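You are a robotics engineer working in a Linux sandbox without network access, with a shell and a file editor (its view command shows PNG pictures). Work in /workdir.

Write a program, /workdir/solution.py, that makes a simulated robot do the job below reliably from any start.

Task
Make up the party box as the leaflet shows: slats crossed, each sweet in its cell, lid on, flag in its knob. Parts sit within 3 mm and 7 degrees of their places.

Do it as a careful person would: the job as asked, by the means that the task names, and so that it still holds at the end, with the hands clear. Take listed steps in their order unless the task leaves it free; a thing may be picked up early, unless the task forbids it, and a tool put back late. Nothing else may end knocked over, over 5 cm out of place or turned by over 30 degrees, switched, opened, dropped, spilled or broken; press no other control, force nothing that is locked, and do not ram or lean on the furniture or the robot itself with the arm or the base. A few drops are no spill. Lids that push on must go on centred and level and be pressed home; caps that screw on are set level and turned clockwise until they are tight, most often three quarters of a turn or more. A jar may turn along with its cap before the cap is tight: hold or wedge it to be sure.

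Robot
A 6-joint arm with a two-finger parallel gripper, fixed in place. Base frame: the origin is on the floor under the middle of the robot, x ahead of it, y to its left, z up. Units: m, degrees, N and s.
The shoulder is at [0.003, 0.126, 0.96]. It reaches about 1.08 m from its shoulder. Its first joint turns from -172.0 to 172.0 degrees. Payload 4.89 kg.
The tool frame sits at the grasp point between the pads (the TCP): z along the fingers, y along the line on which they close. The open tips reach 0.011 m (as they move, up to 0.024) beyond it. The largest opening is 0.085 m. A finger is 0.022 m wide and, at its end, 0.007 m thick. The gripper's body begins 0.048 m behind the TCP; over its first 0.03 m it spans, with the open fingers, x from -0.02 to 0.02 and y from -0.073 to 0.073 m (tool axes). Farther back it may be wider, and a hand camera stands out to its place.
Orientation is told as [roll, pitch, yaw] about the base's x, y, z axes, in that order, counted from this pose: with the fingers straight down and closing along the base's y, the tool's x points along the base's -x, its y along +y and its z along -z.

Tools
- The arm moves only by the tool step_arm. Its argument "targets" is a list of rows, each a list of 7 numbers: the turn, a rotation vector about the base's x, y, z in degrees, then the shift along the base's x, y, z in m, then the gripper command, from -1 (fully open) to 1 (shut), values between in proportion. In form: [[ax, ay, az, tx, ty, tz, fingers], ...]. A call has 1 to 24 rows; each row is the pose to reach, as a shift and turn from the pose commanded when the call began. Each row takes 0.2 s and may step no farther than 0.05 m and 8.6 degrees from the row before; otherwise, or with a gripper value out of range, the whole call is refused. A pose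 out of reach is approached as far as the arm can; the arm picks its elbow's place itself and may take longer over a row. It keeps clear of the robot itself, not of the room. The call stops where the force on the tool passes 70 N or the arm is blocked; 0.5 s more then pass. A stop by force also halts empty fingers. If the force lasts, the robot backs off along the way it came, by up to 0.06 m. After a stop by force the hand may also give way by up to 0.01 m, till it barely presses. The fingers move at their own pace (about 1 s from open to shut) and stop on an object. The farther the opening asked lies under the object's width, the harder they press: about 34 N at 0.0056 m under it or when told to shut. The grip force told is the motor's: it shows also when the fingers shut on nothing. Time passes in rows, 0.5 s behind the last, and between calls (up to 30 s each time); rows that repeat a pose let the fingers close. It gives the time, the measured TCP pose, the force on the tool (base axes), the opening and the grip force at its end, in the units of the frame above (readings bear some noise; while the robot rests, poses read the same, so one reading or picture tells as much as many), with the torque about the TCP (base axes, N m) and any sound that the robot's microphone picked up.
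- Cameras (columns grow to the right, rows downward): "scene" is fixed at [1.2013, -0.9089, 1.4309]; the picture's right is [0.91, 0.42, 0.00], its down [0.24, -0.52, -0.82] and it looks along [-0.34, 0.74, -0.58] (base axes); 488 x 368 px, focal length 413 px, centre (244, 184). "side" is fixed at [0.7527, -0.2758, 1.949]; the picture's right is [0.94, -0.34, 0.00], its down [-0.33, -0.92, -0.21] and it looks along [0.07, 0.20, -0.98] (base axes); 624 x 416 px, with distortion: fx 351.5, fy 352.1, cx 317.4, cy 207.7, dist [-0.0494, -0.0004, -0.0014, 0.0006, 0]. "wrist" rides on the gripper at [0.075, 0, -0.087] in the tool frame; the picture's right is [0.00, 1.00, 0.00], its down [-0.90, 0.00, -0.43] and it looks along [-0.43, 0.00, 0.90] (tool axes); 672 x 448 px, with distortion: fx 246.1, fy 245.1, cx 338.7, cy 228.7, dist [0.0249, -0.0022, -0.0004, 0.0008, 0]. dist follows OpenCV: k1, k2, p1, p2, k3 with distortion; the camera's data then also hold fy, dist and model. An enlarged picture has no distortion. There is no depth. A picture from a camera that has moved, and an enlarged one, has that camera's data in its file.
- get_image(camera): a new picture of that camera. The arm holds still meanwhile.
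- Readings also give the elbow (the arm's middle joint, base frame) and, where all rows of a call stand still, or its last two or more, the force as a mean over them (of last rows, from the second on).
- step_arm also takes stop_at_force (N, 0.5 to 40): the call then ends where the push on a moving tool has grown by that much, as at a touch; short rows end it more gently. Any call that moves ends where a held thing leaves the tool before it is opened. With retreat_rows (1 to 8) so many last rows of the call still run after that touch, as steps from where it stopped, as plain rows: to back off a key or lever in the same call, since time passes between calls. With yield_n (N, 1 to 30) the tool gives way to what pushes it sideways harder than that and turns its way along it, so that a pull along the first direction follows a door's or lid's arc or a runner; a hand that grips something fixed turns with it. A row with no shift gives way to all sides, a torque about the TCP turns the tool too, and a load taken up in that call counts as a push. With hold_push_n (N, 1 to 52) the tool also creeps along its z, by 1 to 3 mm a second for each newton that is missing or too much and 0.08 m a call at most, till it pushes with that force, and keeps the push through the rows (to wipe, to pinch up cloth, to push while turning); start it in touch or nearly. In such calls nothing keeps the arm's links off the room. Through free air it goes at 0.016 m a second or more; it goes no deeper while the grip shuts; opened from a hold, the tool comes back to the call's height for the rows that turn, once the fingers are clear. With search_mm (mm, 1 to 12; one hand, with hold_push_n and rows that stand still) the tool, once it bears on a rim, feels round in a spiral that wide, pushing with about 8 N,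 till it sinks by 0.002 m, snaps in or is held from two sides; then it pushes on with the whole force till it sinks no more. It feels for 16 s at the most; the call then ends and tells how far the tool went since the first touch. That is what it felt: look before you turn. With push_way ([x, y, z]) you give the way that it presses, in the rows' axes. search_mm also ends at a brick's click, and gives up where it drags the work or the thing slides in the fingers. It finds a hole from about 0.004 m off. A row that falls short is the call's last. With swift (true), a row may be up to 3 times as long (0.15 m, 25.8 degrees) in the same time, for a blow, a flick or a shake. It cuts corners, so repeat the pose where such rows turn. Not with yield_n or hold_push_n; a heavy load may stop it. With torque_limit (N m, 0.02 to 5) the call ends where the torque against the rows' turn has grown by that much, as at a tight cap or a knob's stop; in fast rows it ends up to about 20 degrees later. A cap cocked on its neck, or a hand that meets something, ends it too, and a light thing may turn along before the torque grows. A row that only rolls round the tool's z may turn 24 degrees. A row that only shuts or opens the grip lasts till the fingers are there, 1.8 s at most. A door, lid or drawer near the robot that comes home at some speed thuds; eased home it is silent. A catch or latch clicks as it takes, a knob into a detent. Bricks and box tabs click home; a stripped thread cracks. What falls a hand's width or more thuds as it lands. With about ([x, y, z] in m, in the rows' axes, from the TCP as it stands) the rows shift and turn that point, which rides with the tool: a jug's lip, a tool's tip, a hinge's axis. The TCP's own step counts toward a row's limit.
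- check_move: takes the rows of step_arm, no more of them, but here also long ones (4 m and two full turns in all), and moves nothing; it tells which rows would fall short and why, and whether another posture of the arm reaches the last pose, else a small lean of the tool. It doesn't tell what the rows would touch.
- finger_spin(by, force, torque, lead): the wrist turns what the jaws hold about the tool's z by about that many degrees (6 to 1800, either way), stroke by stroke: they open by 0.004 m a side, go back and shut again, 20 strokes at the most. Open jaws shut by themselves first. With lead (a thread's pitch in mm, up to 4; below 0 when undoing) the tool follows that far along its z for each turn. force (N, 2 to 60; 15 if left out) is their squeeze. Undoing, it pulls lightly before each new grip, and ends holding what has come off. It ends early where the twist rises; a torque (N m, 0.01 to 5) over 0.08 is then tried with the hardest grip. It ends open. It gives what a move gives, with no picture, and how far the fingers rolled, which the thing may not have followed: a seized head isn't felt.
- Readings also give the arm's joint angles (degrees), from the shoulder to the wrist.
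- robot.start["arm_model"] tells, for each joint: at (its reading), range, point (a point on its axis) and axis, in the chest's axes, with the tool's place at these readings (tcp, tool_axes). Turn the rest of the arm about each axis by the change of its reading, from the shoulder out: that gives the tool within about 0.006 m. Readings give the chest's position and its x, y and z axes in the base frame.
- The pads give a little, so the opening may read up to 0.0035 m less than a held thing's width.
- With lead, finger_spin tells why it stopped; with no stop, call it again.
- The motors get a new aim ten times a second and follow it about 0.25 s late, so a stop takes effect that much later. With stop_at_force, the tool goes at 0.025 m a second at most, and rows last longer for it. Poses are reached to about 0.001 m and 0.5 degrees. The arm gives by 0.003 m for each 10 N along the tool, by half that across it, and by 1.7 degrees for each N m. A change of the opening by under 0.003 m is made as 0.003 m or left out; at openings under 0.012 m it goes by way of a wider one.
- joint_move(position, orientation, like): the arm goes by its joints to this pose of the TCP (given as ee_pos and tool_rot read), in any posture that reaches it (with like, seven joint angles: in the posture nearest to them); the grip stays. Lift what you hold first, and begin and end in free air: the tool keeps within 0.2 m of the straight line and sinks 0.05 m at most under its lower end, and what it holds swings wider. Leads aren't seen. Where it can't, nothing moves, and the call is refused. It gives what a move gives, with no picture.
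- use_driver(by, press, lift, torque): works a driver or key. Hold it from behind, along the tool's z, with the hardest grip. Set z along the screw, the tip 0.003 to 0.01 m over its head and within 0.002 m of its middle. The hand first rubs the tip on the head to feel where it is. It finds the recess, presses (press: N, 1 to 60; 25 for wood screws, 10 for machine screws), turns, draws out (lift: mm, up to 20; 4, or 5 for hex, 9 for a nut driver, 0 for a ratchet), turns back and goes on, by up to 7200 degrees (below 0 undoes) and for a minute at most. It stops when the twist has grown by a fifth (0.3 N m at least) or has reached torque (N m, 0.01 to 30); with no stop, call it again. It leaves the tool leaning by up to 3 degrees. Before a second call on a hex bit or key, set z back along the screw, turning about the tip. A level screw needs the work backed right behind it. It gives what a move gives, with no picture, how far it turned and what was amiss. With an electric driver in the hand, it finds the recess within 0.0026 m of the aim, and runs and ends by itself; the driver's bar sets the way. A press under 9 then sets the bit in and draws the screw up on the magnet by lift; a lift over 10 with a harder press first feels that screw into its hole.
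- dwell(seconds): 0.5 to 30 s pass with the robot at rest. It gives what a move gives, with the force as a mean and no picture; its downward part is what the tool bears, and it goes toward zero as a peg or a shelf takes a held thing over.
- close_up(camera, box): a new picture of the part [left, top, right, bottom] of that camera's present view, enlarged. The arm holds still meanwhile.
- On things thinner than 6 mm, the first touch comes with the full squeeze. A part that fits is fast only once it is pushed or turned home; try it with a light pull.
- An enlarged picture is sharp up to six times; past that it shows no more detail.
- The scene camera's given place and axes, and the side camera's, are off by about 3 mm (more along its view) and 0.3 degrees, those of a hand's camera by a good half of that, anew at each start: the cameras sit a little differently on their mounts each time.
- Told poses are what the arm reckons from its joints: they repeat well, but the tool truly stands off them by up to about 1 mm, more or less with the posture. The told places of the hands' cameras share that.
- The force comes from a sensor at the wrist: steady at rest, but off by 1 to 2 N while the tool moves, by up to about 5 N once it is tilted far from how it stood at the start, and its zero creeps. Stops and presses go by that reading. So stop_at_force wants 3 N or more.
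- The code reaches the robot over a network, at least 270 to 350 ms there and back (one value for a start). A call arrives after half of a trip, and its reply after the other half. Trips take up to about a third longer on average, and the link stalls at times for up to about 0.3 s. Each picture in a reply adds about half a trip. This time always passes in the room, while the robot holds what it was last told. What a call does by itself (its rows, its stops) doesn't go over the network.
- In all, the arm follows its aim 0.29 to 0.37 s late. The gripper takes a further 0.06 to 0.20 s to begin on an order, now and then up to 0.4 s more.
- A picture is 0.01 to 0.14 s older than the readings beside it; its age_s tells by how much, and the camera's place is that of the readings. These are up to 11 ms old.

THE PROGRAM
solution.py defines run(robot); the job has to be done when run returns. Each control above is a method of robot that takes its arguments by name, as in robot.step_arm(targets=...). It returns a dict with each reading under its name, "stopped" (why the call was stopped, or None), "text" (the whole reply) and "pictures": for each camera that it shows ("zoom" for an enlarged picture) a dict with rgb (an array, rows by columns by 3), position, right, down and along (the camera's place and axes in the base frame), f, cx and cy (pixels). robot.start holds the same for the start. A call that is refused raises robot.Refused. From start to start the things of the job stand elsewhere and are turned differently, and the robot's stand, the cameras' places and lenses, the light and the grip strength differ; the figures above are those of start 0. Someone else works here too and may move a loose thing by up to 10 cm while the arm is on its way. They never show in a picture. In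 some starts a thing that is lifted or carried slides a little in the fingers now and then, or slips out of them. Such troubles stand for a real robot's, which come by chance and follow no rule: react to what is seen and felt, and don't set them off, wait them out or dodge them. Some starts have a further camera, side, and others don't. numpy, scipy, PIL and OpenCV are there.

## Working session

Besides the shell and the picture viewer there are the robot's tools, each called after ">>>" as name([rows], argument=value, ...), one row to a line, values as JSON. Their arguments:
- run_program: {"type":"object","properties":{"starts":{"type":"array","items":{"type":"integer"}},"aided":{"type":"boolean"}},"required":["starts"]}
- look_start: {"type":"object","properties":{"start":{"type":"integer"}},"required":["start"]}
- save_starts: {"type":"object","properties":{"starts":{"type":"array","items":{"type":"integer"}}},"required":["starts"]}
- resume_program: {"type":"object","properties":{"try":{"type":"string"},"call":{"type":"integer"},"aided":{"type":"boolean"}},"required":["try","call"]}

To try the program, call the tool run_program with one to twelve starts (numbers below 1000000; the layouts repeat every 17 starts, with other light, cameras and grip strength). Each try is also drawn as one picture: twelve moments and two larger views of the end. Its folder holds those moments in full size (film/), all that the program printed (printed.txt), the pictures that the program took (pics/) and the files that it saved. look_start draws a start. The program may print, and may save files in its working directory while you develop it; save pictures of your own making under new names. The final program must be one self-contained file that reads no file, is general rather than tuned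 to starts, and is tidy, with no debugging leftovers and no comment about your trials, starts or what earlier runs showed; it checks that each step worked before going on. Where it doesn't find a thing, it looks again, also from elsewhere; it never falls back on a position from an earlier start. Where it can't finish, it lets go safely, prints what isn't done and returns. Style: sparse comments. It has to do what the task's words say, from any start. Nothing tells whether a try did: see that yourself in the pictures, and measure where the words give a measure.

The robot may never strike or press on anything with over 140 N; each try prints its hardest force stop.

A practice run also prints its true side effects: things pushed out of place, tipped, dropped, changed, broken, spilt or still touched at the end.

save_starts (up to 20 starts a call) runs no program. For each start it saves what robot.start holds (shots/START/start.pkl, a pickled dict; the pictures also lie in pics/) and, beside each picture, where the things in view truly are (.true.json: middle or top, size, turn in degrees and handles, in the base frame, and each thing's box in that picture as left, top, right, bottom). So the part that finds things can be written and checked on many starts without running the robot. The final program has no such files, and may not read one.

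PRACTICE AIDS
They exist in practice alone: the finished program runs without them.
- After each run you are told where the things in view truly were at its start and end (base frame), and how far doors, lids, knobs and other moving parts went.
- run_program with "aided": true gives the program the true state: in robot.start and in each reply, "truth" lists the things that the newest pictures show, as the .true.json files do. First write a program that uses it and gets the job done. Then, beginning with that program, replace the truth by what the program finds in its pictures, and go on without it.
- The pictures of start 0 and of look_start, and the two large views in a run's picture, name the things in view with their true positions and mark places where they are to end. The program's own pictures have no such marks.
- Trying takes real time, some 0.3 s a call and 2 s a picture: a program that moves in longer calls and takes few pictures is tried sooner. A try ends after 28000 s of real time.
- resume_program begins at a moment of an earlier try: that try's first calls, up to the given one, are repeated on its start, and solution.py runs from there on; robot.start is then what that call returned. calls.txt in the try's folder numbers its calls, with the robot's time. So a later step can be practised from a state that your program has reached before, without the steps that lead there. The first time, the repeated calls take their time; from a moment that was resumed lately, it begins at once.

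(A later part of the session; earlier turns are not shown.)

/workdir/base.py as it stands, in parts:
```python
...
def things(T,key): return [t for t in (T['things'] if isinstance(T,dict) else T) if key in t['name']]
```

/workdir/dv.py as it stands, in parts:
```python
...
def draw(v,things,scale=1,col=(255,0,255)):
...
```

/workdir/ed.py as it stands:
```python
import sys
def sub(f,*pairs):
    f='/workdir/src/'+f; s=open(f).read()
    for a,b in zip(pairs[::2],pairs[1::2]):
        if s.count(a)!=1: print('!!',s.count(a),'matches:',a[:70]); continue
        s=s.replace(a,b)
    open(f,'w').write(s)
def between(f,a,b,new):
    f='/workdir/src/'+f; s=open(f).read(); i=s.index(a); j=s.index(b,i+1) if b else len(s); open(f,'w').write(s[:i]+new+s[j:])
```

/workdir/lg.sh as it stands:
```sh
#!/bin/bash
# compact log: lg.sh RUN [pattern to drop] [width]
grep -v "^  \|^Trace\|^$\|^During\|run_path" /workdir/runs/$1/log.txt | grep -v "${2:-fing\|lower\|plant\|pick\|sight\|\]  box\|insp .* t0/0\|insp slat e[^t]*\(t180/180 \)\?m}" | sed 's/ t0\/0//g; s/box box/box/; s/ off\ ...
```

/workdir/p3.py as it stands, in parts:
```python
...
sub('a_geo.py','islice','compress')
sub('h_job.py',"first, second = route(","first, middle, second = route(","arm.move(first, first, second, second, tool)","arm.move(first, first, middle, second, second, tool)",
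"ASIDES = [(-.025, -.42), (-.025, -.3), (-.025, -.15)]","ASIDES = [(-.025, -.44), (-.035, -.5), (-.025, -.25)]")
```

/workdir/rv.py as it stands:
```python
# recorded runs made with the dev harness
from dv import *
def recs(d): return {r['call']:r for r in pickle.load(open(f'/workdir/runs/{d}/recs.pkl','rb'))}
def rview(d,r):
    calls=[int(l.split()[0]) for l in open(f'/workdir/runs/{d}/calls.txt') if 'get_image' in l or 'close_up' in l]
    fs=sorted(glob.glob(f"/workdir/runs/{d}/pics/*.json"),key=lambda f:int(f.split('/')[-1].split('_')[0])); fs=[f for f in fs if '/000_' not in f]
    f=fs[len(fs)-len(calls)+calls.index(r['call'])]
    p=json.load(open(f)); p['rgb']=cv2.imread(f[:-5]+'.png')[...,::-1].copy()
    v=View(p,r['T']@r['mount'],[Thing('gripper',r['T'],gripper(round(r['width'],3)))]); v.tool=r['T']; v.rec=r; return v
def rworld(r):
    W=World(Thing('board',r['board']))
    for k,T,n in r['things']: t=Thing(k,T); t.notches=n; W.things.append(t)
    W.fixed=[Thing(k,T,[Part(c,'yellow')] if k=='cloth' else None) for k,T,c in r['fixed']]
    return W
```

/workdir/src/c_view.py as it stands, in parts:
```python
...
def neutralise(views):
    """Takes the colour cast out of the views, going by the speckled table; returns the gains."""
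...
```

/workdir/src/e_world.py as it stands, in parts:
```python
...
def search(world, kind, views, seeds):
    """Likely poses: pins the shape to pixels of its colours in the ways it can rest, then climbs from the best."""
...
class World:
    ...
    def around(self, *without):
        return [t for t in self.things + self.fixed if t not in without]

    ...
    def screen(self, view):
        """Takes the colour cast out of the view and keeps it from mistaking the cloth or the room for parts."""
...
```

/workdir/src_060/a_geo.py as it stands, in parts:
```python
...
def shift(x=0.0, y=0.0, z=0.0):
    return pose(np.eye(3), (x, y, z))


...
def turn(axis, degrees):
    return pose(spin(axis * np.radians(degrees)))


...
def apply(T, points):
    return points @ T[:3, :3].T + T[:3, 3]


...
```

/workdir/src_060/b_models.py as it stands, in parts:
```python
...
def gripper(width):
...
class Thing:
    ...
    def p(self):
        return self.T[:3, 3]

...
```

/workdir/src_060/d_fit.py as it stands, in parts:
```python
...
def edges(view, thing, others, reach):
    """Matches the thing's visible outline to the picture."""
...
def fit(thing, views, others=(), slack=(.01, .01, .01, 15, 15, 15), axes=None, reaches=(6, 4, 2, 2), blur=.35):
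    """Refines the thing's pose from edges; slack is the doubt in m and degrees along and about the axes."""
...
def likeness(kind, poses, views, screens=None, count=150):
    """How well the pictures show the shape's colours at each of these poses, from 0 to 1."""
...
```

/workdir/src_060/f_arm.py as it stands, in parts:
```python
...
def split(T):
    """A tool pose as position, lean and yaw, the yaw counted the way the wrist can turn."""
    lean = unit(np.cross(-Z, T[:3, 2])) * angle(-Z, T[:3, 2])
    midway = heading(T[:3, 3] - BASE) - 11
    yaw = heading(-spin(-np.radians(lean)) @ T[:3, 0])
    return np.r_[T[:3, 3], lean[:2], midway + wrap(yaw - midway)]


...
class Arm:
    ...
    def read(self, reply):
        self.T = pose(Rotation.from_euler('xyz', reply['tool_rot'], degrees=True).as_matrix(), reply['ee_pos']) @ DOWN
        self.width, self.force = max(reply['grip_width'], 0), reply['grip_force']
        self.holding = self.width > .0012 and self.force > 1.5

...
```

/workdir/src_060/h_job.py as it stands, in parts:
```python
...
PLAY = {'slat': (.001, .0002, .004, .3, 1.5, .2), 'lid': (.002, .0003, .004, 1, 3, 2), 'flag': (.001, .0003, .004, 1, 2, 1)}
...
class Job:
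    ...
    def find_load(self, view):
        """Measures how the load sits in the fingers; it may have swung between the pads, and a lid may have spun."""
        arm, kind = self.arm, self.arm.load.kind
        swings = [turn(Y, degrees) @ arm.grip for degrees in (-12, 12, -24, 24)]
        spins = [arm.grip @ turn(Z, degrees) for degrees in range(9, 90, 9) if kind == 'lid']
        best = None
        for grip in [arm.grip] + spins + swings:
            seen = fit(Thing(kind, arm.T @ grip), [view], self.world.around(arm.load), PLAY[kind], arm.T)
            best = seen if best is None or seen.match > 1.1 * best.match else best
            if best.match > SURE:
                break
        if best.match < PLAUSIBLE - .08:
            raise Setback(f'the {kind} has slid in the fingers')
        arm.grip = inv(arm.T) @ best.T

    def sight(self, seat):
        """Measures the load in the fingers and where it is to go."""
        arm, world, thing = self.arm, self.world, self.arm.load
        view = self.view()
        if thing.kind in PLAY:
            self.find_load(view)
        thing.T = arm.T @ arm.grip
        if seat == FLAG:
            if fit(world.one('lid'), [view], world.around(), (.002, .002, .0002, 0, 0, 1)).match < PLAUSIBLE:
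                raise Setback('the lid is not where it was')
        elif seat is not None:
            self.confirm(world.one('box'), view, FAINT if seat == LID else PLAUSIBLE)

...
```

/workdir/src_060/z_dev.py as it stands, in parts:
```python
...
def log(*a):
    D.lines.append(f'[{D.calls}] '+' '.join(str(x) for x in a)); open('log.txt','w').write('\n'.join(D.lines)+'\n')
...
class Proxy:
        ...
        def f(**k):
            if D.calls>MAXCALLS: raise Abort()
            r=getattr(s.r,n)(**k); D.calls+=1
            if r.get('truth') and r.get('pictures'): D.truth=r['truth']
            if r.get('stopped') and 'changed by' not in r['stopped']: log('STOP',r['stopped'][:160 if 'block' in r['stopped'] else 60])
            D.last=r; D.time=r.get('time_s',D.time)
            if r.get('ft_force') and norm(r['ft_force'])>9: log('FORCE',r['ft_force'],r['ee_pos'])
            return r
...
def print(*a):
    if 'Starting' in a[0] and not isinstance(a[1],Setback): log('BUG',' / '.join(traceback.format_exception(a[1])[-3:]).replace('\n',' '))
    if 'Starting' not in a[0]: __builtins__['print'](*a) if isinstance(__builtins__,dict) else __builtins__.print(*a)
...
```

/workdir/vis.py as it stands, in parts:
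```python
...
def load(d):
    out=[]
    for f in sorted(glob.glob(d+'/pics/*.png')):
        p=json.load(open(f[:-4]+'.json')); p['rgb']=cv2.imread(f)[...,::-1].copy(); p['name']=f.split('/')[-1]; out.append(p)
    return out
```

```bash
cd /workdir; ./lg.sh 066_start124 "" 150 | sed -n 1,200p | cut -c1-150 | awk 'NR<=70'
```

```text
[17] survey 17 leaf 0.54 | box 0.00 | choc 0.70 | choc 0.55 T133 | coco 0.75 T106 | fudg 0.56 | fudg 0.54
[25] calib [-0.1 -0.9 -4.3] board z 0.7519 box e-0.4,-0.1,-0.1 y0.1 m0.89
[35] == slat [0.71  0.105 0.764] T0 -> 1 [ 0.747 -0.23   0.77 ] yaw 0,90 c1.0
[58] == slat [0.71  0.065 0.764] T0 -> 0 [ 0.803 -0.23   0.769] yaw 0,90 c1.0
[81] == slat [0.71  0.145 0.764] T180 -> 2 [ 0.774 -0.201  0.769] yaw 0,-0 c0.4
[88] STOP stopped in row 7: the held thing left the tool; the commande
[104] survey 17 leaf 0.57 | slat 1.02 | slat 1.02 | slat 0.83 T119 | choc 0.59 T139 | coco 0.72 T110
[113] == slat [0.71  0.185 0.764] T180 -> 2 [ 0.774 -0.201  0.769] yaw 0,0 c0.7
[130] SETBACK in carry_out the slat does not go in []
[146] survey 17 leaf 0.56 | slat 1.04 | slat 1.04 | slat 0.90 T119 | choc 0.61 T171 | coco 0.72 T108
[156] == slat [0.706 0.185 0.764] T180 -> 2 [ 0.774 -0.201  0.769] yaw 0,-0 c0.5
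[179]  insp slat e-0.2,-0.4,-0.2 y0.2 t119/119 m0.93 n4.0
[179] == drag slat e-0.2,-0.4,-0.2 y0.2 t119/119 m0.93
[184] SETBACK in drag the slat had to be drawn clear ['slat e-0.2,-0.4,-0.2 y0.2 t119/119 m0.93']
[200] survey 17 leaf 0.60 | slat 1.13 | slat 1.02 | slat 1.01 | slat 0.90 T113 | choc 0.64 T160 | coco 0.73 T108
[210]  insp slat e-0.4,0.2,-0.0 y0.2 t113/113 m0.91 n3.7
[210] == drag slat e-0.4,0.2,-0.0 y0.2 t113/113 m0.91
[215] SETBACK in drag the slat had to be drawn clear ['slat e-0.4,0.2,-0.0 y0.2 t113/113 m0.91']
[231] survey 17 leaf 0.58 | slat 1.09 | slat 1.01 | slat 1.00 | slat 0.87 T112 | choc 0.62 T170 | coco 0.72 T108
[241]  insp slat e-0.1,0.0,-0.2 y0.2 t111/111 m0.92 n4.2
[241] == slat [0.72  0.083 0.758] T111 -> None [0.809 0.213 0.756] yaw 0,0 c11.0
[257]  insp slat e-1.0,-3.2,-3.6 y0.0 t45/90 m0.64 n1.7
[257] == prop slat e-1.0,-3.2,-3.6 y0.0 t45/90 m0.64
[267] SETBACK in inspect the slat is not where it was ['slat e-1.4,-14.8,7.3 y-0.2 t27/90 m0.31']
[274] SETBACK in travel no clear way for the arm []
[282] survey 17 leaf 0.57 | slat 1.11 | slat 1.03 | slat 1.02 | slat 0.91 T83 | choc 0.56 T156 | coco 0.74 T108
[292]  insp slat e-0.3,-0.5,0.6 y-0.4 t90/90 m0.92 n2.3
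[292] == drag slat e-0.3,-0.5,0.6 y-0.4 t90/90 m0.92
[297] SETBACK in drag the slat had to be drawn clear ['slat e-0.3,-0.5,0.6 y-0.4 t90/90 m0.92']
[313] survey 17 leaf 0.62 | slat 1.12 | slat 1.03 | slat 0.90 T90 | choc 0.63 T160 | coco 0.71 T109
[323]  insp slat e-0.8,0.3,0.8 y-0.4 t90/90 m0.93 n3.9
[323] == slat [0.837 0.252 0.742] T90 -> None [0.809 0.213 0.756] yaw -0,180 c9.5
[340]  insp slat e-0.1,-0.4,-0.1 y-0.4 t119/119 m0.92 n1.8
[340] == slat [0.812 0.211 0.753] T119 -> None [0.809 0.213 0.756] yaw 9,0 tilt -4,-0 c9.9
[356]  insp slat e-0.4,0.2,-0.5 y0.0 t135/135 m0.91 n2.1
[356] == prop slat e-0.4,0.2,-0.5 y0.0 t135/135 m0.91
[366]  insp slat e-0.1,-0.5,0.2 y0.1 t164/164 m0.90 n2.4
[366] == slat [0.809 0.211 0.752] T164 -> 3 [ 0.774 -0.257  0.77 ] yaw 0,-0 c0.9
[372] STOP stopped in row 6: the held thing left the tool; the commande
[379] SETBACK in travel no clear way for the arm []
[387] survey 17 leaf 0.63 | slat 1.12 | slat 1.04 | slat 1.01 | slat 0.70 T15 | choc 0.61 T168 | coco 0.75 T107
[396]  insp slat e-0.0,-0.9,1.8 y-0.3 t5/180 m0.79 n0.6
[396] == slat [0.809 0.211 0.754] T5 -> None [0.864 0.171 0.764] yaw -0,-21 tilt -1,-1 c4.0
[412]  insp slat e-0.7,-0.1,-0.5 y0.4 t93/91 m0.87 n0.6
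[412] == slat [0.862 0.168 0.755] T93 -> None [0.839 0.213 0.756] yaw 158,180 tilt 4,0 c8.3
[428]  insp slat e-0.7,0.3,-0.5 y0.0 t135/135 m0.91 n1.4
[428] == prop slat e-0.7,0.3,-0.5 y0.0 t135/135 m0.91
[437]  insp slat e-0.6,0.3,-0.5 y-0.0 t162/162 m0.89 n2.3
[437] == slat [0.839 0.211 0.752] T162 -> 3 [ 0.774 -0.258  0.77 ] yaw -0,-0 c2.9
[443] STOP stopped in row 6: the held thing left the tool; the commande
[459] survey 17 leaf 0.60 | flag 0.74 T8 | slat 1.09 | choc 0.60 T153 | coco 0.69 T109
[469]  insp slat e-0.0,0.3,1.4 y0.0 t176/180 m0.78 n1.8
[469] == slat [0.84  0.212 0.753] T176 -> 3 [ 0.774 -0.257  0.77 ] yaw 0,-0 c0.4
[476] STOP stopped in row 7: the held thing left the tool; the commande
[492] survey 17 leaf 0.57 | slat 1.10 | slat 1.00 | slat 0.92 T91 | choc 0.64 T163 | coco 0.72 T109
[502]  insp slat e-0.5,0.3,0.8 y0.3 t88/90 m0.91 n3.0
[502] == slat [0.829 0.118 0.759] T88 -> None [0.809 0.213 0.756] yaw -1,0 tilt -4,-0 c9.0
[512] STOP stopped in row 1: the force on the tool passed its limit at 
[517]  insp slat e-0.4,0.5,0.4 y0.4 t90/90 m0.87 n1.2
[517] == drag slat e-0.4,0.5,0.4 y0.4 t90/90 m0.87
[523] SETBACK in drag the slat had to be drawn clear ['slat e-0.4,0.5,0.4 y0.4 t90/90 m0.87']
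[539] survey 17 leaf 0.59 | slat 1.07 | slat 1.04 | slat 1.04 | slat 0.91 T90 | coco 0.75 T110
[549]  insp slat e0.1,-0.4,0.1 y-0.4 t90/90 m0.91 n1.9
[549] == slat [0.838 0.256 0.741] T90 -> None [0.839 0.213 0.756] yaw 3,180 c10.0
[567]  insp slat e-0.1,0.6,0.1 y-0.1 t135/132 m0.93 n2.0
[567] == prop slat e-0.1,0.6,0.1 y-0.1 t135/132 m0.93
[576]  insp slat e-0.4,-0.4,-0.6 y-0.0 t163/163 m0.89 n2.7
[576] == slat [0.839 0.21  0.751] T163 -> 3 [ 0.775 -0.259  0.77 ] yaw -0,-0 c2.6
[583] STOP stopped in row 15: the held thing left the tool; the command
[599] survey 17 leaf 0.56 | slat 1.07 | slat 0.84 T89 | choc 0.58 | coco 0.72 T106
```

```bash
cd /workdir; ./lg.sh 066_start124 "" 150 | sed -n '71,200p' | grep -v survey | cut -c1-110; grep -B3 -A3 "^\[512\]" runs/066_start124/log.txt | cut -c1-150; grep "^ *51[0-3] " runs/066_start124/calls.txt | cut -c1-200
```

```text
[604] == slat [ 0.788 -0.162  0.784] T88 -> None [ 0.567 -0.549  0.756] yaw 3,90 tilt 1,0 c14.3
[620]  insp slat e-0.2,0.1,0.3 y0.0 t135/133 m0.92 n2.3
[620] == prop slat e-0.2,0.1,0.3 y0.0 t135/133 m0.92
[629]  insp slat e-0.1,-0.1,0.3 y-0.0 t163/164 m0.83 n2.6
[634] SETBACK in inspect_box the chocolate is not where it was []
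[679] SETBACK in travel no clear way for the arm []
[697]  insp slat e0.1,-0.2,-0.9 y0.0 t166/164 m0.89 n1.1
[697] == slat [ 0.568 -0.549  0.751] T166 -> 3 [ 0.774 -0.255  0.77 ] yaw -90,-0 c3.1
[720] == chocolate [ 0.761 -0.057  0.769] T0 -> 4 [ 0.831 -0.171  0.797] yaw 55,90 c1.7
[744] == chocolate [ 0.678 -0.056  0.769] T0 -> 5 [ 0.83  -0.283  0.797] yaw 110,90 c1.7
[768] == chocolate [ 0.918 -0.015  0.757] T0 -> 6 [ 0.718 -0.171  0.797] yaw 5,-0 c2.0
[792]  insp choco e-9.0,1.6,0.8 t171/108 m0.45 
[792] == chocolate [ 0.935 -0.268  0.757] T171 -> None [0.824 0.031 0.77 ] yaw -10,-80 tilt 8,-56 c11.2
[807]  insp choco e-1.0,1.0,0.3 t141/137 m0.75 
[807] == chocolate [0.817 0.028 0.768] T141 -> None [0.824 0.071 0.772] yaw -168,-100 tilt 0,-64 c11.8
[823]  insp choco e-0.4,-0.1,-0.6 t73/70 m0.77 
[823] == chocolate [0.826 0.069 0.769] T73 -> None [0.844 0.111 0.771] yaw -112,-100 tilt 4,-64 c6.3
[839] == chocolate [0.844 0.111 0.769] T0 -> 7 [ 0.718 -0.283  0.797] yaw 50,90 c1.9
[863] == coconut [ 0.625 -0.155  0.769] T0 -> 8 [ 0.83  -0.227  0.797] yaw 55,-0 tilt -4,-4 c1.6
[887]  insp cocon e-0.9,0.3,0.6 t110/108 m0.75 
[887] == coconut [ 0.935 -0.152  0.757] T110 -> None [ 0.824 -0.009  0.769] yaw -0,-80 c1.4
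[902]  insp cocon e-0.0,0.4,0.3 t112/108 m0.84 
[902] == coconut [ 0.824 -0.009  0.768] T112 -> None [0.824 0.031 0.773] yaw 94,80 tilt 32,-64 c10.2
[917] == coconut [0.822 0.035 0.768] T0 -> 9 [ 0.719 -0.228  0.797] yaw -160,-180 c1.2
[940] == strawberry [0.705 0.259 0.757] T0 -> 10 [ 0.775 -0.227  0.797] yaw -150,-180 c0.9
[950]  lift 0.0355 1.5
[968] == fudge [0.642 0.025 0.769] T0 -> 11 [ 0.774 -0.171  0.797] yaw 80,90 c1.2
[992] == fudge [0.72  0.005 0.769] T0 -> 12 [ 0.774 -0.284  0.797] yaw 60,90 c1.1
[1021] == lid [ 0.737 -0.587  0.752] T0 -> 13 [ 0.774 -0.227  0.758] yaw -118,-120 c-3.3
[1043]  insp flag e0.0,0.5,-0.2 y-0.3 t7/7 m0.89 
[1043] == flag [ 0.66  -0.39   0.752] T7 -> 14 [ 0.774 -0.228  0.807] yaw -90,-90 tilt -7,0 c0.5
[1061] == straighten T5.0
[1076] == straighten T4.9
[1091] == straighten T4.8
[1106] == straighten T4.9
[1121] == straighten T4.7
[1136] Traceback (most recent call last):
[1136] END [0, 1, 2, 3, 4, 5, 6, 7, 8, 9, 10, 11, 12, 13, 14] t 3153.3 cpu 556
[507]  pick slat e-0.5,0.3,0.8 y0.3 t88/90 m0.91 w 0.024 23.4
[510]  sight slat e0.1,0.2,0.0 y0.1 t140/141 m0.91 d [-0.1  0.   0.2] 0.2 box m0.89
[511]  lower -0.7 [-2.9, -0.2, 2.8]
[512] STOP stopped in row 1: the force on the tool passed its limit at 
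[517]  insp slat e-0.4,0.5,0.4 y0.4 t90/90 m0.87 n1.2
[517] == drag slat e-0.4,0.5,0.4 y0.4 t90/90 m0.87
[520]  fing 0.0000 0.0 29.9
510 1487.8 s get_image
511 1492.0 s step_arm
512 1493.1 s step_arm
513 1495.1 s step_arm
```

```bash
cd /workdir; for d in runs/05[4-9]_* runs/066_*; do [ -f $d/log.txt ] && echo "$d: $(grep -h 'box box.*flag' $d/log.txt | sed 's/.*flag e[^ ]* y[^ ]* t\([0-9]*\/[0-9]*\) m[^ ]* off14:[^ ]* TRUE \([^,]*,[^,]*\),.*/\1(\2)/' | cut -c1-22| tr '\n' ' ')"; done | cut -c6-260; sed -n '/^\[1043\] == flag/,$p' runs/066_start124/log.txt | grep -v "^ \|^$" | cut -c1-170 | head -24
```

```text
054_start47: 
055_start35: 
055_start39: 
055_start46: 1/1(-1.0,0.0) 
055_start47: 
056_start35: 1/1(0.0,-1.0) 
056_start51: 2/2(-1.0,0.0) 
056_start53: 5/5(0.0,-1.0) 5/5(1.0,-2.0) 5/5(1.0,3.0) 1/1(1.0,0.0) 
056_start54: 1/1(1.0,-1.0) 
056_start58: 5/5(3.0,0.0) 5/5(2.0,-2.0) 2/2(0.0,2.0) 
056_start59: 5/5(0.0,-2.0) 4/5(0.0,-1.0) 2/1(2.0,2.0) 
056_start61: 5/5(2.0,-2.0) 5/5(1.0,-2.0) 2/2(1.0,1.0) 
056_start64: 2/1(0.0,-1.0) 
057_start54: 
058_start54: 
059_start52: 
059_start54: 5/5(-2.0,1.0) 4/5(3.0,0.0) 5/5(3.0,-4.0) 5/5(3.0,1.0) 2/2(1.0,-2.0) 
059_start57: 5/5(4.0,2.0) 5/5(4.0,1.0) 5/5(2.0,-2.0) 5/5(-2.0,1.0) 5/5(0.0,-1.0) 4/5(-1.0,3.0) 2/2(0.0,-1.0) 
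059_start59: 
059_start63: 
059_start67: 5/5(3.0,-1.0) 4/5(-1.0,1.0) 2/1(1.0,0.0) 
066_start124: 5/5(1.0,2.0) 5/5(-4.0,0.0) 5/5(0.0,-3.0) 5/5(-4.0,-2.0) 5/5(-1.0,-2.0) 2/1(-1.0,1.0) 
066_start130: 1/1(1.0,-1.0) 
066_start161: 1/1(-1.0,0.0) 
066_start67: 2/2(0.0,-1.0) 
066_start73: 5/5(3.0,0.0) 1/1(0.0,0.0) 
066_start74: 91/90(36.0,-51.0) 92/90(35.0,-51.0) 90/90(-2.0,-66.0) 89/90(-2.0,-67.0) 89/90(-5.0,-66.0) 91/90(-4.0,-66.0) 90/90(-3.0,-70.0) 91/90(-3.0,-70.0) 5/5(2.0,-3.0) 1/1(1.0,0.0) 
[1043] == flag [ 0.66  -0.39   0.752] T7 -> 14 [ 0.774 -0.228  0.807] yaw -90,-90 tilt -7,0 w0.004 c0.5 t=2932
[1048]  fing 0.0000 0.0045 38.1
[1048]  pick flag e0.0,0.5,-0.2 y-0.3 t7/7 m0.89 w 0.0045 38.1
[1051]  sight flag e-0.3,0.2,-1.0 y-0.3 t0/0 m0.89 d [ 0.1 -0.   0.4] 0.0 lid e-0.2,0.5,-0.5 y-0.2 t0/0 m0.60
[1054]  plant True [-0.9, -0.1, -2.0]
[1061]  box box e-1.1,-0.1,0.5 y-0.2 t0/0 m0.89 flag e0.7,-0.4,-0.2 y0.4 t5/5 m0.90 off14:-0.2,-0.6,-0.5 TRUE 1.0,2.0,0.0
[1061] == straighten T5.0
[1066]  fing 0.0000 0.0045 38.0
[1066]  pick flag e0.7,-0.4,-0.2 y0.4 t5/5 m0.90 w 0.0045 38.0
[1067]  sight flag e-0.3,0.6,-1.4 y0.4 t5/5 m0.90 d [-0.1  0.1  1.3] -0.3 box e-1.1,-0.1,0.5 y-0.2 t0/0 m0.89
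[1069]  plant True [-1.0, -0.8, -1.0]
[1076]  box box e-1.4,-1.5,0.5 y-0.2 t0/0 m0.89 flag e-0.3,-0.4,0.1 y0.5 t5/5 m0.88 off14:0.5,-0.0,-0.3 TRUE -4.0,0.0,0.0
[1076] == straighten T4.9
[1081]  fing 0.0000 0.0045 37.8
[1081]  pick flag e-0.3,-0.4,0.1 y0.5 t5/5 m0.88 w 0.0045 37.8
[1082]  sight flag e-0.1,-0.4,-0.1 y0.5 t5/5 m0.88 d [-0.4  0.   0.2] -0.3 box e-1.4,-1.5,0.5 y-0.2 t0/0 m0.89
[1084]  plant True [-0.9, -0.6, -1.5]
[1091]  box box e-1.5,-0.3,0.5 y-0.1 t0/0 m0.89 flag e-0.2,-0.0,-0.2 y-0.4 t5/5 m0.91 off14:0.2,0.6,-0.6 TRUE 0.0,-3.0,0.0
[1091] == straighten T4.8
[1096]  fing 0.0000 0.0045 37.5
[1096]  pick flag e-0.2,-0.0,-0.2 y-0.4 t5/5 m0.91 w 0.0045 37.5
[1097]  sight flag e-0.1,-0.2,-1.1 y-0.1 t4/5 m0.91 d [-0.4 -0.  -0.2] -0.3 box e-1.5,-0.3,0.5 y-0.1 t0/0 m0.89
[1099]  plant True [-1.1, -1.0, -0.4]
[1106]  box box e-1.7,-1.1,0.5 y-0.1 t0/0 m0.89 flag e-0.5,-0.1,0.1 y-0.2 t5/5 m0.88 off14:0.5,0.4,-0.2 TRUE -4.0,-2.0,0.0
```

```bash
cd /workdir; grep "sight slat" runs/066_*/log.txt | sed 's/runs.066_start//; s/.log.txt//' | awk '{print $1,$6,$7}' | grep "m0.[4-7]" | tr '\n' ';'; grep -h "sight" runs/0[56]*/log.txt | python -c "
import sys,re,numpy as np
for l in sys.stdin:
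    m=re.search(r'sight (\w+) .*?t(\d+)/(\d+) m([\d.]+) d \[(.*?)\] (-?[\d.]+)',l)
    if m and (abs(float(m[6]))>2.5 or np.abs(np.array(m[5].split(),float)).max()>2.5): print(m[1],m[2],m[3],m[4],m[5],m[6],end=' ; ')
"
```

```text
124:[404] t40/140 m0.79;slat 1 2 0.80 -0.1  0.   3.1 0.8 ; slat 0 0 0.76 -0.1  0.   3.3 0.3 ; slat 1 0 0.82 -0.6  0.   3.4 0.3 ; slat 0 0 0.85 -0.5  0.1  2.6 0.2 ; slat 1 9 0.79  0.6  0.  -2.6 1.0 ; slat 40 41 0.80 -0.4  0.1  3.  0.7 ; slat 40 41 0.92 -0.  -0.9 -2.6 3.0 ; slat 169 180 0.90 -5.   0.  -0.3 -10.9 ; slat 169 180 0.89 -4.8  0.  -0.2 -10.7 ; slat 169 180 0.89 -5.  -0.1 -0.2 -10.7 ; slat 169 180 0.89 -5.  -0.1  0.  -10.7 ; slat 169 180 0.90 -5.1 -0.  -0.3 -11.2 ; slat 169 179 0.89 -4.8  0.   0.1 -10.6 ; slat 170 172 0.89 -4.7 -0.1 -0.3 -10.8 ; slat 169 180 0.88 -4.9 -0.   0.2 -10.6 ; flag 92 90 0.88  0.3 -3.7 -0.2 1.5 ; flag 90 90 0.91  0.3  2.8 -2.3 1.5 ; flag 78 90 0.88 -8.9 -1.  21.7 -12.3 ; 
```

```bash
cd /workdir; cat > t53.py <<'EOF'
from rv import *
import re
for d in sorted(glob.glob('runs/066_*')):
    d=d[5:]; R=recs(d); cs=sorted(R); g=neutralise([rview(d,R[c]) for c in cs[:7]])
    for l in open(f'runs/{d}/log.txt'):
        m=re.match(r'\[(\d+)\]  sight (slat|lid|flag)',l)
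        if not m or m[2]!=sys.argv[1]: continue
        r=R[int(m[1])]; 
        if r['width']>.01 and m[2]!='lid': continue
        W=rworld(r); W.gain=g; v=W.screen(rview(d,r)); load=W.things[r['load']]; out=[]
        for deg in (0,-12,12,-24,24,-5,5):
            s=fit(Thing(load.kind,r['T']@turn(Y,deg)@r['grip']),[v],W.around(load),PLAY[load.kind],r['T'])
            out.append('%.2f(%3.0f)'%(s.match,np.degrees(cv2.Rodrigues((inv(r['T'])@s.T@inv(r['grip']))[:3,:3])[0][1,0])))
        print(d[9:],m[1],'T%3.0f'%load.tilt,*out)
EOF
python t53.py slat
```

```text
124 43 T  0 0.72( -0) 0.69(-11) 0.70( 11) 0.64(-23) 0.61( 23) 0.71( -5) 0.73(  5)
124 66 T  0 0.68(  0) 0.65(-11) 0.60( 11) 0.68(-23) 0.57( 23) 0.67( -4) 0.67(  5)
124 121 T180 0.66(  0) 0.66(-11) 0.59( 11) 0.61(-23) 0.47( 23) 0.65( -4) 0.66(  4)
124 127 T169 0.60(  1) 0.61(-11) 0.60( 13) 0.60(-23) 0.49( 23) 0.61( -4) 0.60(  6)
124 164 T180 0.60(  0) 0.63(-11) 0.58( 11) 0.61(-23) 0.46( 23) 0.62( -4) 0.61(  5)
124 404 T  5 0.72( -0) 0.70(-11) 0.63( 11) 0.74(-23) 0.56( 23) 0.70( -5) 0.69(  4)
124 705 T166 0.68( -0) 0.64(-12) 0.57( 11) 0.66(-23) 0.51( 23) 0.62( -5) 0.66(  4)
130 43 T  0 0.72(  0) 0.65(-11) 0.66( 11) 0.64(-23) 0.62( 23) 0.67( -4) 0.70(  4)
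130 66 T  0 0.71(  0) 0.65(-11) 0.66( 11) 0.65(-23) 0.60( 23) 0.67( -4) 0.72(  4)
130 89 T180 0.57(  1) 0.58(-11) 0.54( 11) 0.58(-23) 0.46( 23) 0.59( -4) 0.55(  5)
130 112 T180 0.62(  0) 0.60(-11) 0.54( 11) 0.59(-23) 0.48( 23) 0.60( -4) 0.61(  4)
161 43 T  0 0.56(  0) 0.54(-12) 0.58( 11) 0.54(-24) 0.60( 22) 0.53( -5) 0.56(  4)
161 66 T  0 0.66( -0) 0.63(-11) 0.59( 11) 0.66(-23) 0.56( 23) 0.68( -4) 0.64(  4)
161 89 T180 0.63(  0) 0.62(-11) 0.60( 11) 0.62(-23) 0.46( 23) 0.64( -4) 0.64(  4)
161 95 T169 0.64(  2) 0.66(-11) 0.63( 13) 0.59(-23) 0.51( 23) 0.64( -3) 0.64(  6)
161 132 T180 0.65(  0) 0.61(-11) 0.61( 11) 0.62(-23) 0.45( 23) 0.61( -4) 0.61(  4)
161 138 T169 0.66(  1) 0.60(-11) 0.64( 12) 0.59(-23) 0.51( 23) 0.63( -4) 0.64(  6)
161 175 T180 0.58(  0) 0.61(-11) 0.60( 11) 0.61(-23) 0.46( 23) 0.62( -4) 0.60(  5)
161 198 T180 0.67(  0) 0.63(-11) 0.60( 11) 0.58(-23) 0.47( 23) 0.63( -4) 0.65(  4)
67 43 T  0 0.72(  0) 0.65(-10) 0.67( 11) 0.59(-23) 0.63( 23) 0.67( -4) 0.71(  4)
67 97 T 10 0.73(  0) 0.63(-10) 0.68( 11) 0.64(-23) 0.66( 23) 0.67( -4) 0.72(  4)
67 120 T180 0.56(  0) 0.54(-11) 0.51( 11) 0.57(-23) 0.49( 23) 0.56( -4) 0.59(  4)
67 143 T180 0.62(  0) 0.62(-11) 0.64( 11) 0.61(-23) 0.52( 23) 0.61( -4) 0.66(  4)
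73 43 T  0 0.66(  0) 0.61(-10) 0.59( 11) 0.66(-23) 0.49( 23) 0.65( -4) 0.65(  5)
73 66 T  0 0.69( -0) 0.69(-11) 0.64( 11) 0.72(-23) 0.55( 23) 0.71( -4) 0.66(  5)
73 89 T180 0.68(  0) 0.65(-11) 0.62( 11) 0.65(-23) 0.47( 23) 0.66( -4) 0.67(  5)
73 112 T180 0.57(  0) 0.57(-11) 0.55( 11) 0.59(-23) 0.53( 23) 0.58( -4) 0.57(  5)
74 42 T  1 0.66( -0) 0.63(-11) 0.58( 11) 0.61(-23) 0.55( 23) 0.65( -4) 0.64(  5)
74 65 T  0 0.70(  0) 0.62(-11) 0.70( 11) 0.60(-23) 0.61( 23) 0.66( -4) 0.71(  5)
74 88 T180 0.60( -0) 0.57(-11) 0.57( 11) 0.61(-23) 0.51( 23) 0.62( -5) 0.59(  5)
74 111 T180 0.62(  0) 0.56(-11) 0.55( 11) 0.59(-23) 0.50( 23) 0.58( -5) 0.61(  4)
```

```bash
cd /workdir; python t53.py flag | awk 'NR%3==0 || /^74/' | head -12; python t53.py lid; ./lg.sh 066_start74 "fing\|lower\|plant\|\]  box\|insp .* t0/0" 140 | sed -n '/== flag/,$p' | grep -v survey | cut -c1-125 | head -50
```

```text
124 1082 T  5 0.59( -0) 0.44(-13) 0.44( 12) 0.00(-24) 0.40( 24) 0.55( -5) 0.48(  5)
124 1127 T  5 0.66( -0) 0.49(-12) 0.46( 12) 0.00(-24) 0.44( 24) 0.58( -5) 0.57(  5)
67 435 T  7 0.56( -0) 0.00(-12) 0.34( 12) 0.00(-24) 0.26( 24) 0.43( -5) 0.44(  5)
74 775 T  5 0.61(  0) 0.50(-12) 0.47( 12) 0.00(-24) 0.43( 24) 0.60( -5) 0.54(  5)
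124 1029 T  0 0.69(  0) 0.29(-13) 0.48(  1) 0.21(-26) 0.12( 26) 0.56(  0) 0.54(  1)
130 430 T  0 0.69( -1) 0.25(-11) 0.18(  9) 0.18(-24) 0.07( 22) 0.68( -0) 0.69( -1)
161 468 T  0 0.71( -0) 0.23( -7) 0.28( 10) 0.20(-25) 0.12( 26) 0.48( -4) 0.67( -0)
67 414 T  0 0.72(  0) 0.27(-14) 0.13( 12) 0.22(-28) 0.17( 24) 0.72(  0) 0.71( -0)
73 426 T  0 0.69(  0) 0.29(-14) 0.34(  4) 0.19(-25) 0.13( 25) 0.56(  0) 0.65(  0)
74 488 T  0 0.71( -0) 0.72( -0) 0.52(  0) 0.18(-23) 0.16( 22) 0.71( -0) 0.71( -0)
[502] == flag [ 0.76  -0.339  0.751] T7 -> 14 [ 0.877 -0.179  0.806] yaw -90,-90 tilt -7,0 c0.5
[507]  pick flag e-0.1,-0.2,-0.4 y-0.1 t7/7 m0.86 w 0.0046 29.8
[509] STOP stopped in row 10: the held thing left the tool; the command
[530] == drag flag e-0.2,-0.9,-0.3 y-0.1 t91/90 m0.91
[535] SETBACK in drag the flag had to be drawn clear ['flag e-0.2,-0.9,-0.3 y-0.1 t91/90 m0.91']
[556] == drag flag e-0.6,-0.4,0.8 y0.4 t92/90 m0.89
[561] SETBACK in drag the flag had to be drawn clear ['flag e-0.6,-0.4,0.8 y0.4 t92/90 m0.89']
[582] == flag [ 0.861 -0.286  0.805] T90 -> 14 [ 0.876 -0.179  0.806] yaw 71,-0 tilt -20,70 c13.6
[587]  pick flag e-0.7,-1.0,-0.1 y0.5 t90/90 m0.88 w 0.0381 18.9
[592]  sight flag e-0.3,0.2,-1.6 y-1.2 t92/90 m0.88 d [ 0.3 -3.7 -0.2] 1.5 box e-1.1,0.1,-0.4 y-0.3 m0.89
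[616] == flag [ 0.863 -0.287  0.803] T89 -> 14 [ 0.878 -0.179  0.806] yaw 73,-0 tilt -19,70 c13.5
[621]  pick flag e0.3,-0.7,-1.8 y0.2 t89/90 m0.91 w 0.0381 18.4
[626]  sight flag e2.8,-0.9,0.6 y5.1 t90/85 m0.91 d [-0.   0.3  0.7] 0.5 box e0.8,-0.2,-0.4 y-0.2 m0.89
[650] == flag [ 0.854 -0.284  0.803] T89 -> 14 [ 0.875 -0.179  0.806] yaw 66,-0 tilt -9,80 c13.4
[655]  pick flag e-0.2,-0.5,-1.7 y0.8 t89/90 m0.91 w 0.0381 18.6
[660]  sight flag e0.7,-0.5,-0.4 y0.7 t90/90 m0.91 d [ 0.3  2.8 -2.3] 1.5 box e-0.7,0.2,-0.4 y-0.4 m0.89
[684] == flag [ 0.854 -0.284  0.805] T91 -> 14 [ 0.876 -0.178  0.806] yaw 65,-0 tilt -11,80 c13.5
[689]  pick flag e-0.2,-0.8,-0.1 y0.2 t91/90 m0.88 w 0.0381 18.6
[694]  sight flag e-0.0,4.6,-14.2 y-2.9 t78/90 m0.88 d [-8.9 -1.  21.7] -12.3 box e-1.5,0.6,-0.4 y-0.4 m0.89
[717] == flag [ 0.857 -0.289  0.805] T90 -> 14 [ 0.878 -0.18   0.806] yaw 68,-0 tilt -10,80 c13.4
[722]  pick flag e-0.6,-0.4,-0.5 y-0.1 t90/90 m0.89 w 0.0381 18.6
[727]  sight flag e-0.1,-0.6,-0.3 y-0.2 t90/90 m0.89 d [-0.6  0.5  0.7] -0.6 box e0.7,-0.6,-0.4 y-0.2 m0.89
[751] == flag [ 0.857 -0.29   0.806] T91 -> 14 [ 0.878 -0.18   0.806] yaw 68,-0 tilt -21,70 c13.2
[756]  pick flag e-0.5,-1.3,0.2 y-0.3 t91/90 m0.90 w 0.0381 18.4
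[759]  sight flag e-2.0,-0.1,1.3 y-0.4 t1/1 m0.90 d [ 0.5 -0.4 -0.2] 0.4 lid e0.7,-0.6,-0.6 y0.1 m0.61
[762] FORCE [2.2, -4.0, 9.9] [0.855, -0.1822, 0.8911]
[769] == straighten T4.7
[774]  pick flag e-0.1,-0.4,0.2 y-0.1 t5/5 m0.89 w 0.0046 29.7
[775]  sight flag e-0.1,-0.4,-0.5 y-0.1 t5/5 m0.89 d [-0.   0.   0.7] 0.0 box e0.9,-0.6,-0.4 y-0.2 m0.89
[788] == leaflet [ 0.526 -0.67   0.741] T0 -> None [ 0.555 -0.182  0.741] yaw -88,-90 c0.6
[792]  pick leafl e-2.4,1.0,0.6 y1.7 m0.43 w 0.0032 29.0
[802] END [0, 1, 2, 3, 4, 5, 6, 7, 8, 9, 10, 11, 12, 13, 14] t 2093.8 cpu 288
```

```bash
cd /workdir; sed -n '/^\[582\] == flag/,/^\[616\]/p' runs/066_start74/log.txt | cut -c1-150; grep -h "SETBACK" runs/066*/log.txt | sed 's/^\[[0-9]*\] //; s/ \[.*//' | sort | uniq -c
```

```text
[582] == flag [ 0.861 -0.286  0.805] T90 -> 14 [ 0.876 -0.179  0.806] yaw 71,-0 tilt -20,70 w0.038 c13.6 t=1554
[587]  fing 0.0330 0.0381 18.9
[587]  pick flag e-0.7,-1.0,-0.1 y0.5 t90/90 m0.88 w 0.0381 18.9
[590] SETBACK in sight the flag has slid in the fingers []
[592]  sight flag e-0.3,0.2,-1.6 y-1.2 t92/90 m0.88 d [ 0.3 -3.7 -0.2] 1.5 box e-1.1,0.1,-0.4 y-0.3 t0/0 m0.89
[593]  lower -2.0 [-0.2, 0.4, 0.2]
[611] survey 17 box 0.89 | slat 0.85 | slat 0.83 | slat 0.78 | slat 0.87 | choc 0.77 | choc 0.96 | choc 0.93 | choc 0.81 | coco 0.60 | coco 0.58 | str
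[616]  box box e0.8,-0.2,-0.4 y-0.2 t0/0 m0.89 lid e-0.2,-0.2,-1.2 y-0.2 t0/0 m0.71 off13:0.0,-0.0,-0.8 TRUE 1.0,0.0,0.0 flag e0.3,-0.7,-1.8 y0.2 t89/
      1 SETBACK in advance no slat in sight
      3 SETBACK in carry_out the slat does not go in
      2 SETBACK in drag the flag had to be drawn clear
      4 SETBACK in drag the slat had to be drawn clear
      1 SETBACK in grip the chocolate has moved
      1 SETBACK in inspect the fudge is not where it was
      1 SETBACK in inspect the slat is not where it was
      1 SETBACK in inspect_box the chocolate is not where it was
      4 SETBACK in lift it slipped out of the fingers
      5 SETBACK in sight the flag has slid in the fingers
      1 SETBACK in survey not everything is in sight
      5 SETBACK in travel it slipped out of the fingers
      4 SETBACK in travel no clear way for the arm
```

```bash
cd /workdir; cat > t54.py <<'EOF'
from rv import *
d='066_start74'; R=recs(d); cs=sorted(R); g=neutralise([rview(d,R[c]) for c in cs[:7]]); ims=[]
for c in (590,592,692,759):
    c=min(x for x in cs if x>=c); r=R[c]; W=rworld(r); W.gain=g; v=W.screen(rview(d,r)); load=W.things[r['load']]
    t=Thing('flag',r['T']@r['grip']); im=draw(v,[t],2); im[cv2.resize(v.open,None,fx=2,fy=2)==0]//=2
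    s=fit(t,[v],W.around(load),PLAY['flag'],r['T']); print(c,s.match,likeness('flag',s.T[None],[v],[s]),len(edges(v,s,[],2)),r['grip'].round(2)[:3].tolist())
    ims.append(im[250:750,350:1000])
cv2.imwrite('v/a.png',np.vstack([np.hstack(ims[:2]),np.hstack(ims[2:])]))
EOF
python t54.py
```

```text
590 0.0 [0.1095] 12 [[-0.0, -0.34, -0.94, 0.07], [-1.0, 0.0, -0.0, -0.0], [0.0, 0.94, -0.34, 0.05]]
592 0.7075435379500412 [0.7756] 175 [[-0.0, -0.34, -0.94, 0.07], [-1.0, 0.0, -0.0, -0.0], [0.0, 0.94, -0.34, 0.05]]
692 0.0 [0.13] 0 [[-0.0, -0.17, -0.98, 0.07], [-1.0, 0.0, 0.0, -0.0], [0.0, 0.98, -0.17, 0.04]]
759 0.46523942293583936 [0.3092] 15 [[-0.0, -0.34, -0.94, 0.07], [-1.0, 0.0, 0.0, -0.0], [0.0, 0.94, -0.34, 0.05]]
```

View /workdir/v/a.png

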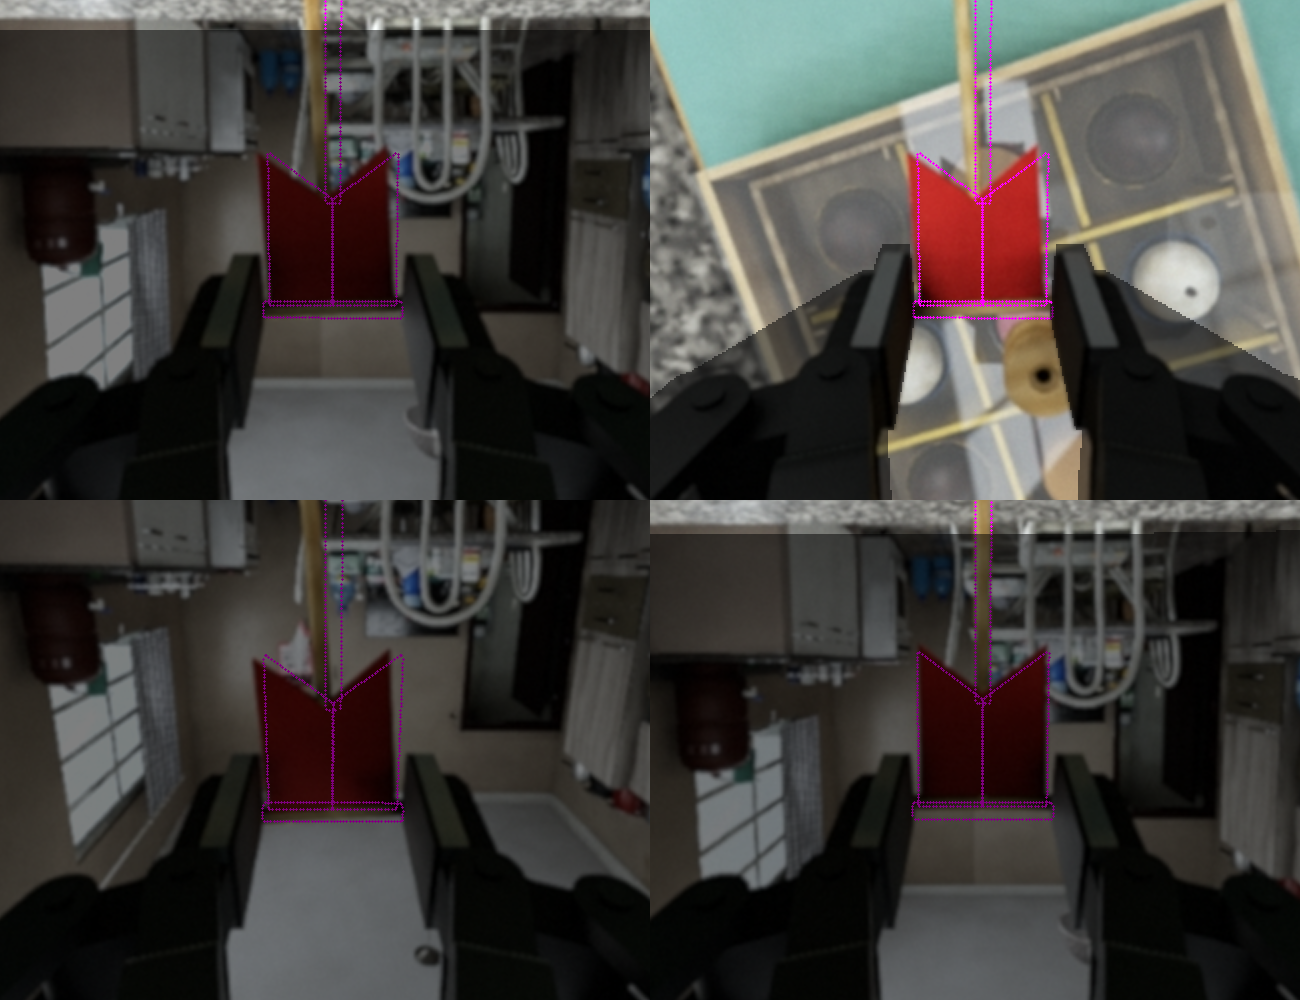

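```bash
cd /workdir; python - <<'EOF'
from ed import *
sub('h_job.py',"""        view = self.view()
        if thing.kind in PLAY:
            self.find_load(view)
""","""        thing.T = arm.T @ arm.grip
        view = self.view()
        if thing.kind in PLAY:
            self.find_load(view)
""",
'''it may have swung between the pads, and a lid may have spun."""''','''a lid or flag may have swung between the pads, and a lid spun."""''',
"for degrees in (-12, 12, -24, 24)]","for degrees in (-12, 12, -24, 24) if kind != 'slat']")
EOF
cat > t55.py <<'EOF'
from rv import *
import re
for d in sorted(glob.glob('runs/06*_*')+glob.glob('runs/05[3-9]*_*')):
    d=d[5:]
    try: R=recs(d); L=open(f'runs/{d}/log.txt').read()
    except: continue
    for m in re.finditer(r'\[(\d+)\]  sight slat.*\n\[\d+\]  lower (\S+) (.*)\n(.*)',L):
        r=R[int(m[1])]
        if r['width']<.01: continue
        W=rworld(r); slat=r['T']@r['grip']; tool=shift(0,0,W.table+.0162-slat[2,3])@r['T']
        print(d,m[1],'w',r['width'],'clear %.1f %.1f'%tuple((min(apply(tool,p.points)[:,2].min() for p in gripper(w))-W.table)*1000 for w in (round(r['width'],3),.028)),'lower',m[2],m[3],m[4][6:60])
EOF
python t55.py
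```

```text
059_start52 149 w 0.024 clear -0.3 -1.6 lower -0.1 [-0.4, -1.9, 1.4]  insp slat e0.3,0.4,1.1 y-0.0 t90/90 m0.90 n2.4
059_start52 165 w 0.024 clear -0.1 -1.4 lower -0.1 [-0.7, -1.5, 1.4]  insp slat e8.6,-0.2,4.2 y0.1 t13/90 m0.59 n0.7
059_start52 263 w 0.024 clear -0.1 -1.5 lower 0.1 [-0.5, -2.1, 1.4]  insp slat e0.9,-0.7,2.0 y1.5 t45/56 m0.77 n0.7
059_start52 401 w 0.024 clear -0.3 -1.6 lower 0.1 [0.3, -1.8, 2.1]  insp slat e-0.1,-0.0,1.0 y-0.1 t90/90 m0.91 n3.4
059_start52 417 w 0.024 clear 0.3 -1.0 lower 0.4 [-0.1, -2.0, 1.7]  insp slat e-0.2,0.1,0.8 y0.1 t90/90 m0.92 n3.0
059_start52 433 w 0.024 clear 0.2 -1.1 lower -0.8 [-0.7, -1.7, 1.9]  insp slat e0.4,0.0,0.1 y0.0 t45/41 m0.88 n1.0
059_start52 497 w 0.024 clear 0.0 -1.3 lower 0.8 [0.0, -1.7, 1.5]  insp slat e-0.5,0.3,-0.2 y0.4 t62/62 m0.91 n2.3
059_start52 535 w 0.024 clear -0.1 -1.5 lower -0.1 [-0.3, -2.6, 1.7]  insp slat e-0.4,-0.3,0.0 y0.0 t45/44 m0.88 n1.1
059_start59 146 w 0.0235 clear 0.9 0.1 lower -0.5 [-1.1, 0.9, -0.8]  insp slat e-0.4,-1.1,0.3 y0.0 t135/136 m0.91 n2.0
066_start124 249 w 0.0237 clear 1.1 0.3 lower -0.4 [-1.8, 0.1, 0.9]  insp slat e-1.0,-3.2,-3.6 y0.0 t45/90 m0.64 n1.7
066_start124 332 w 0.024 clear -0.1 -1.5 lower -0.2 [-2.8, -0.3, 2.2]  insp slat e-0.1,-0.4,-0.1 y-0.4 t119/119 m0.92 n1.8
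066_start124 348 w 0.024 clear -0.4 -1.8 lower 0.2 [-2.8, -0.5, 1.9]  insp slat e-0.4,0.2,-0.5 y0.0 t135/135 m0.91 n2.1
066_start124 420 w 0.024 clear -0.1 -1.5 lower 0.3 [-3.1, -0.1, 2.6]  insp slat e-0.7,0.3,-0.5 y0.0 t135/135 m0.91 n1.4
066_start124 510 w 0.024 clear -0.8 -2.2 lower -0.7 [-2.9, -0.2, 2.8] STOP stopped in row 1: the force on the tool passed it
066_start124 559 w 0.024 clear 0.3 -1.0 lower -0.5 [-2.9, -0.9, 2.6]  insp slat e-0.1,0.6,0.1 y-0.1 t135/132 m0.93 n2.0
066_start124 612 w 0.024 clear -0.1 -1.4 lower -0.0 [-0.2, -3.1, 4.6]  insp slat e-0.2,0.1,0.3 y0.0 t135/133 m0.92 n2.3
```

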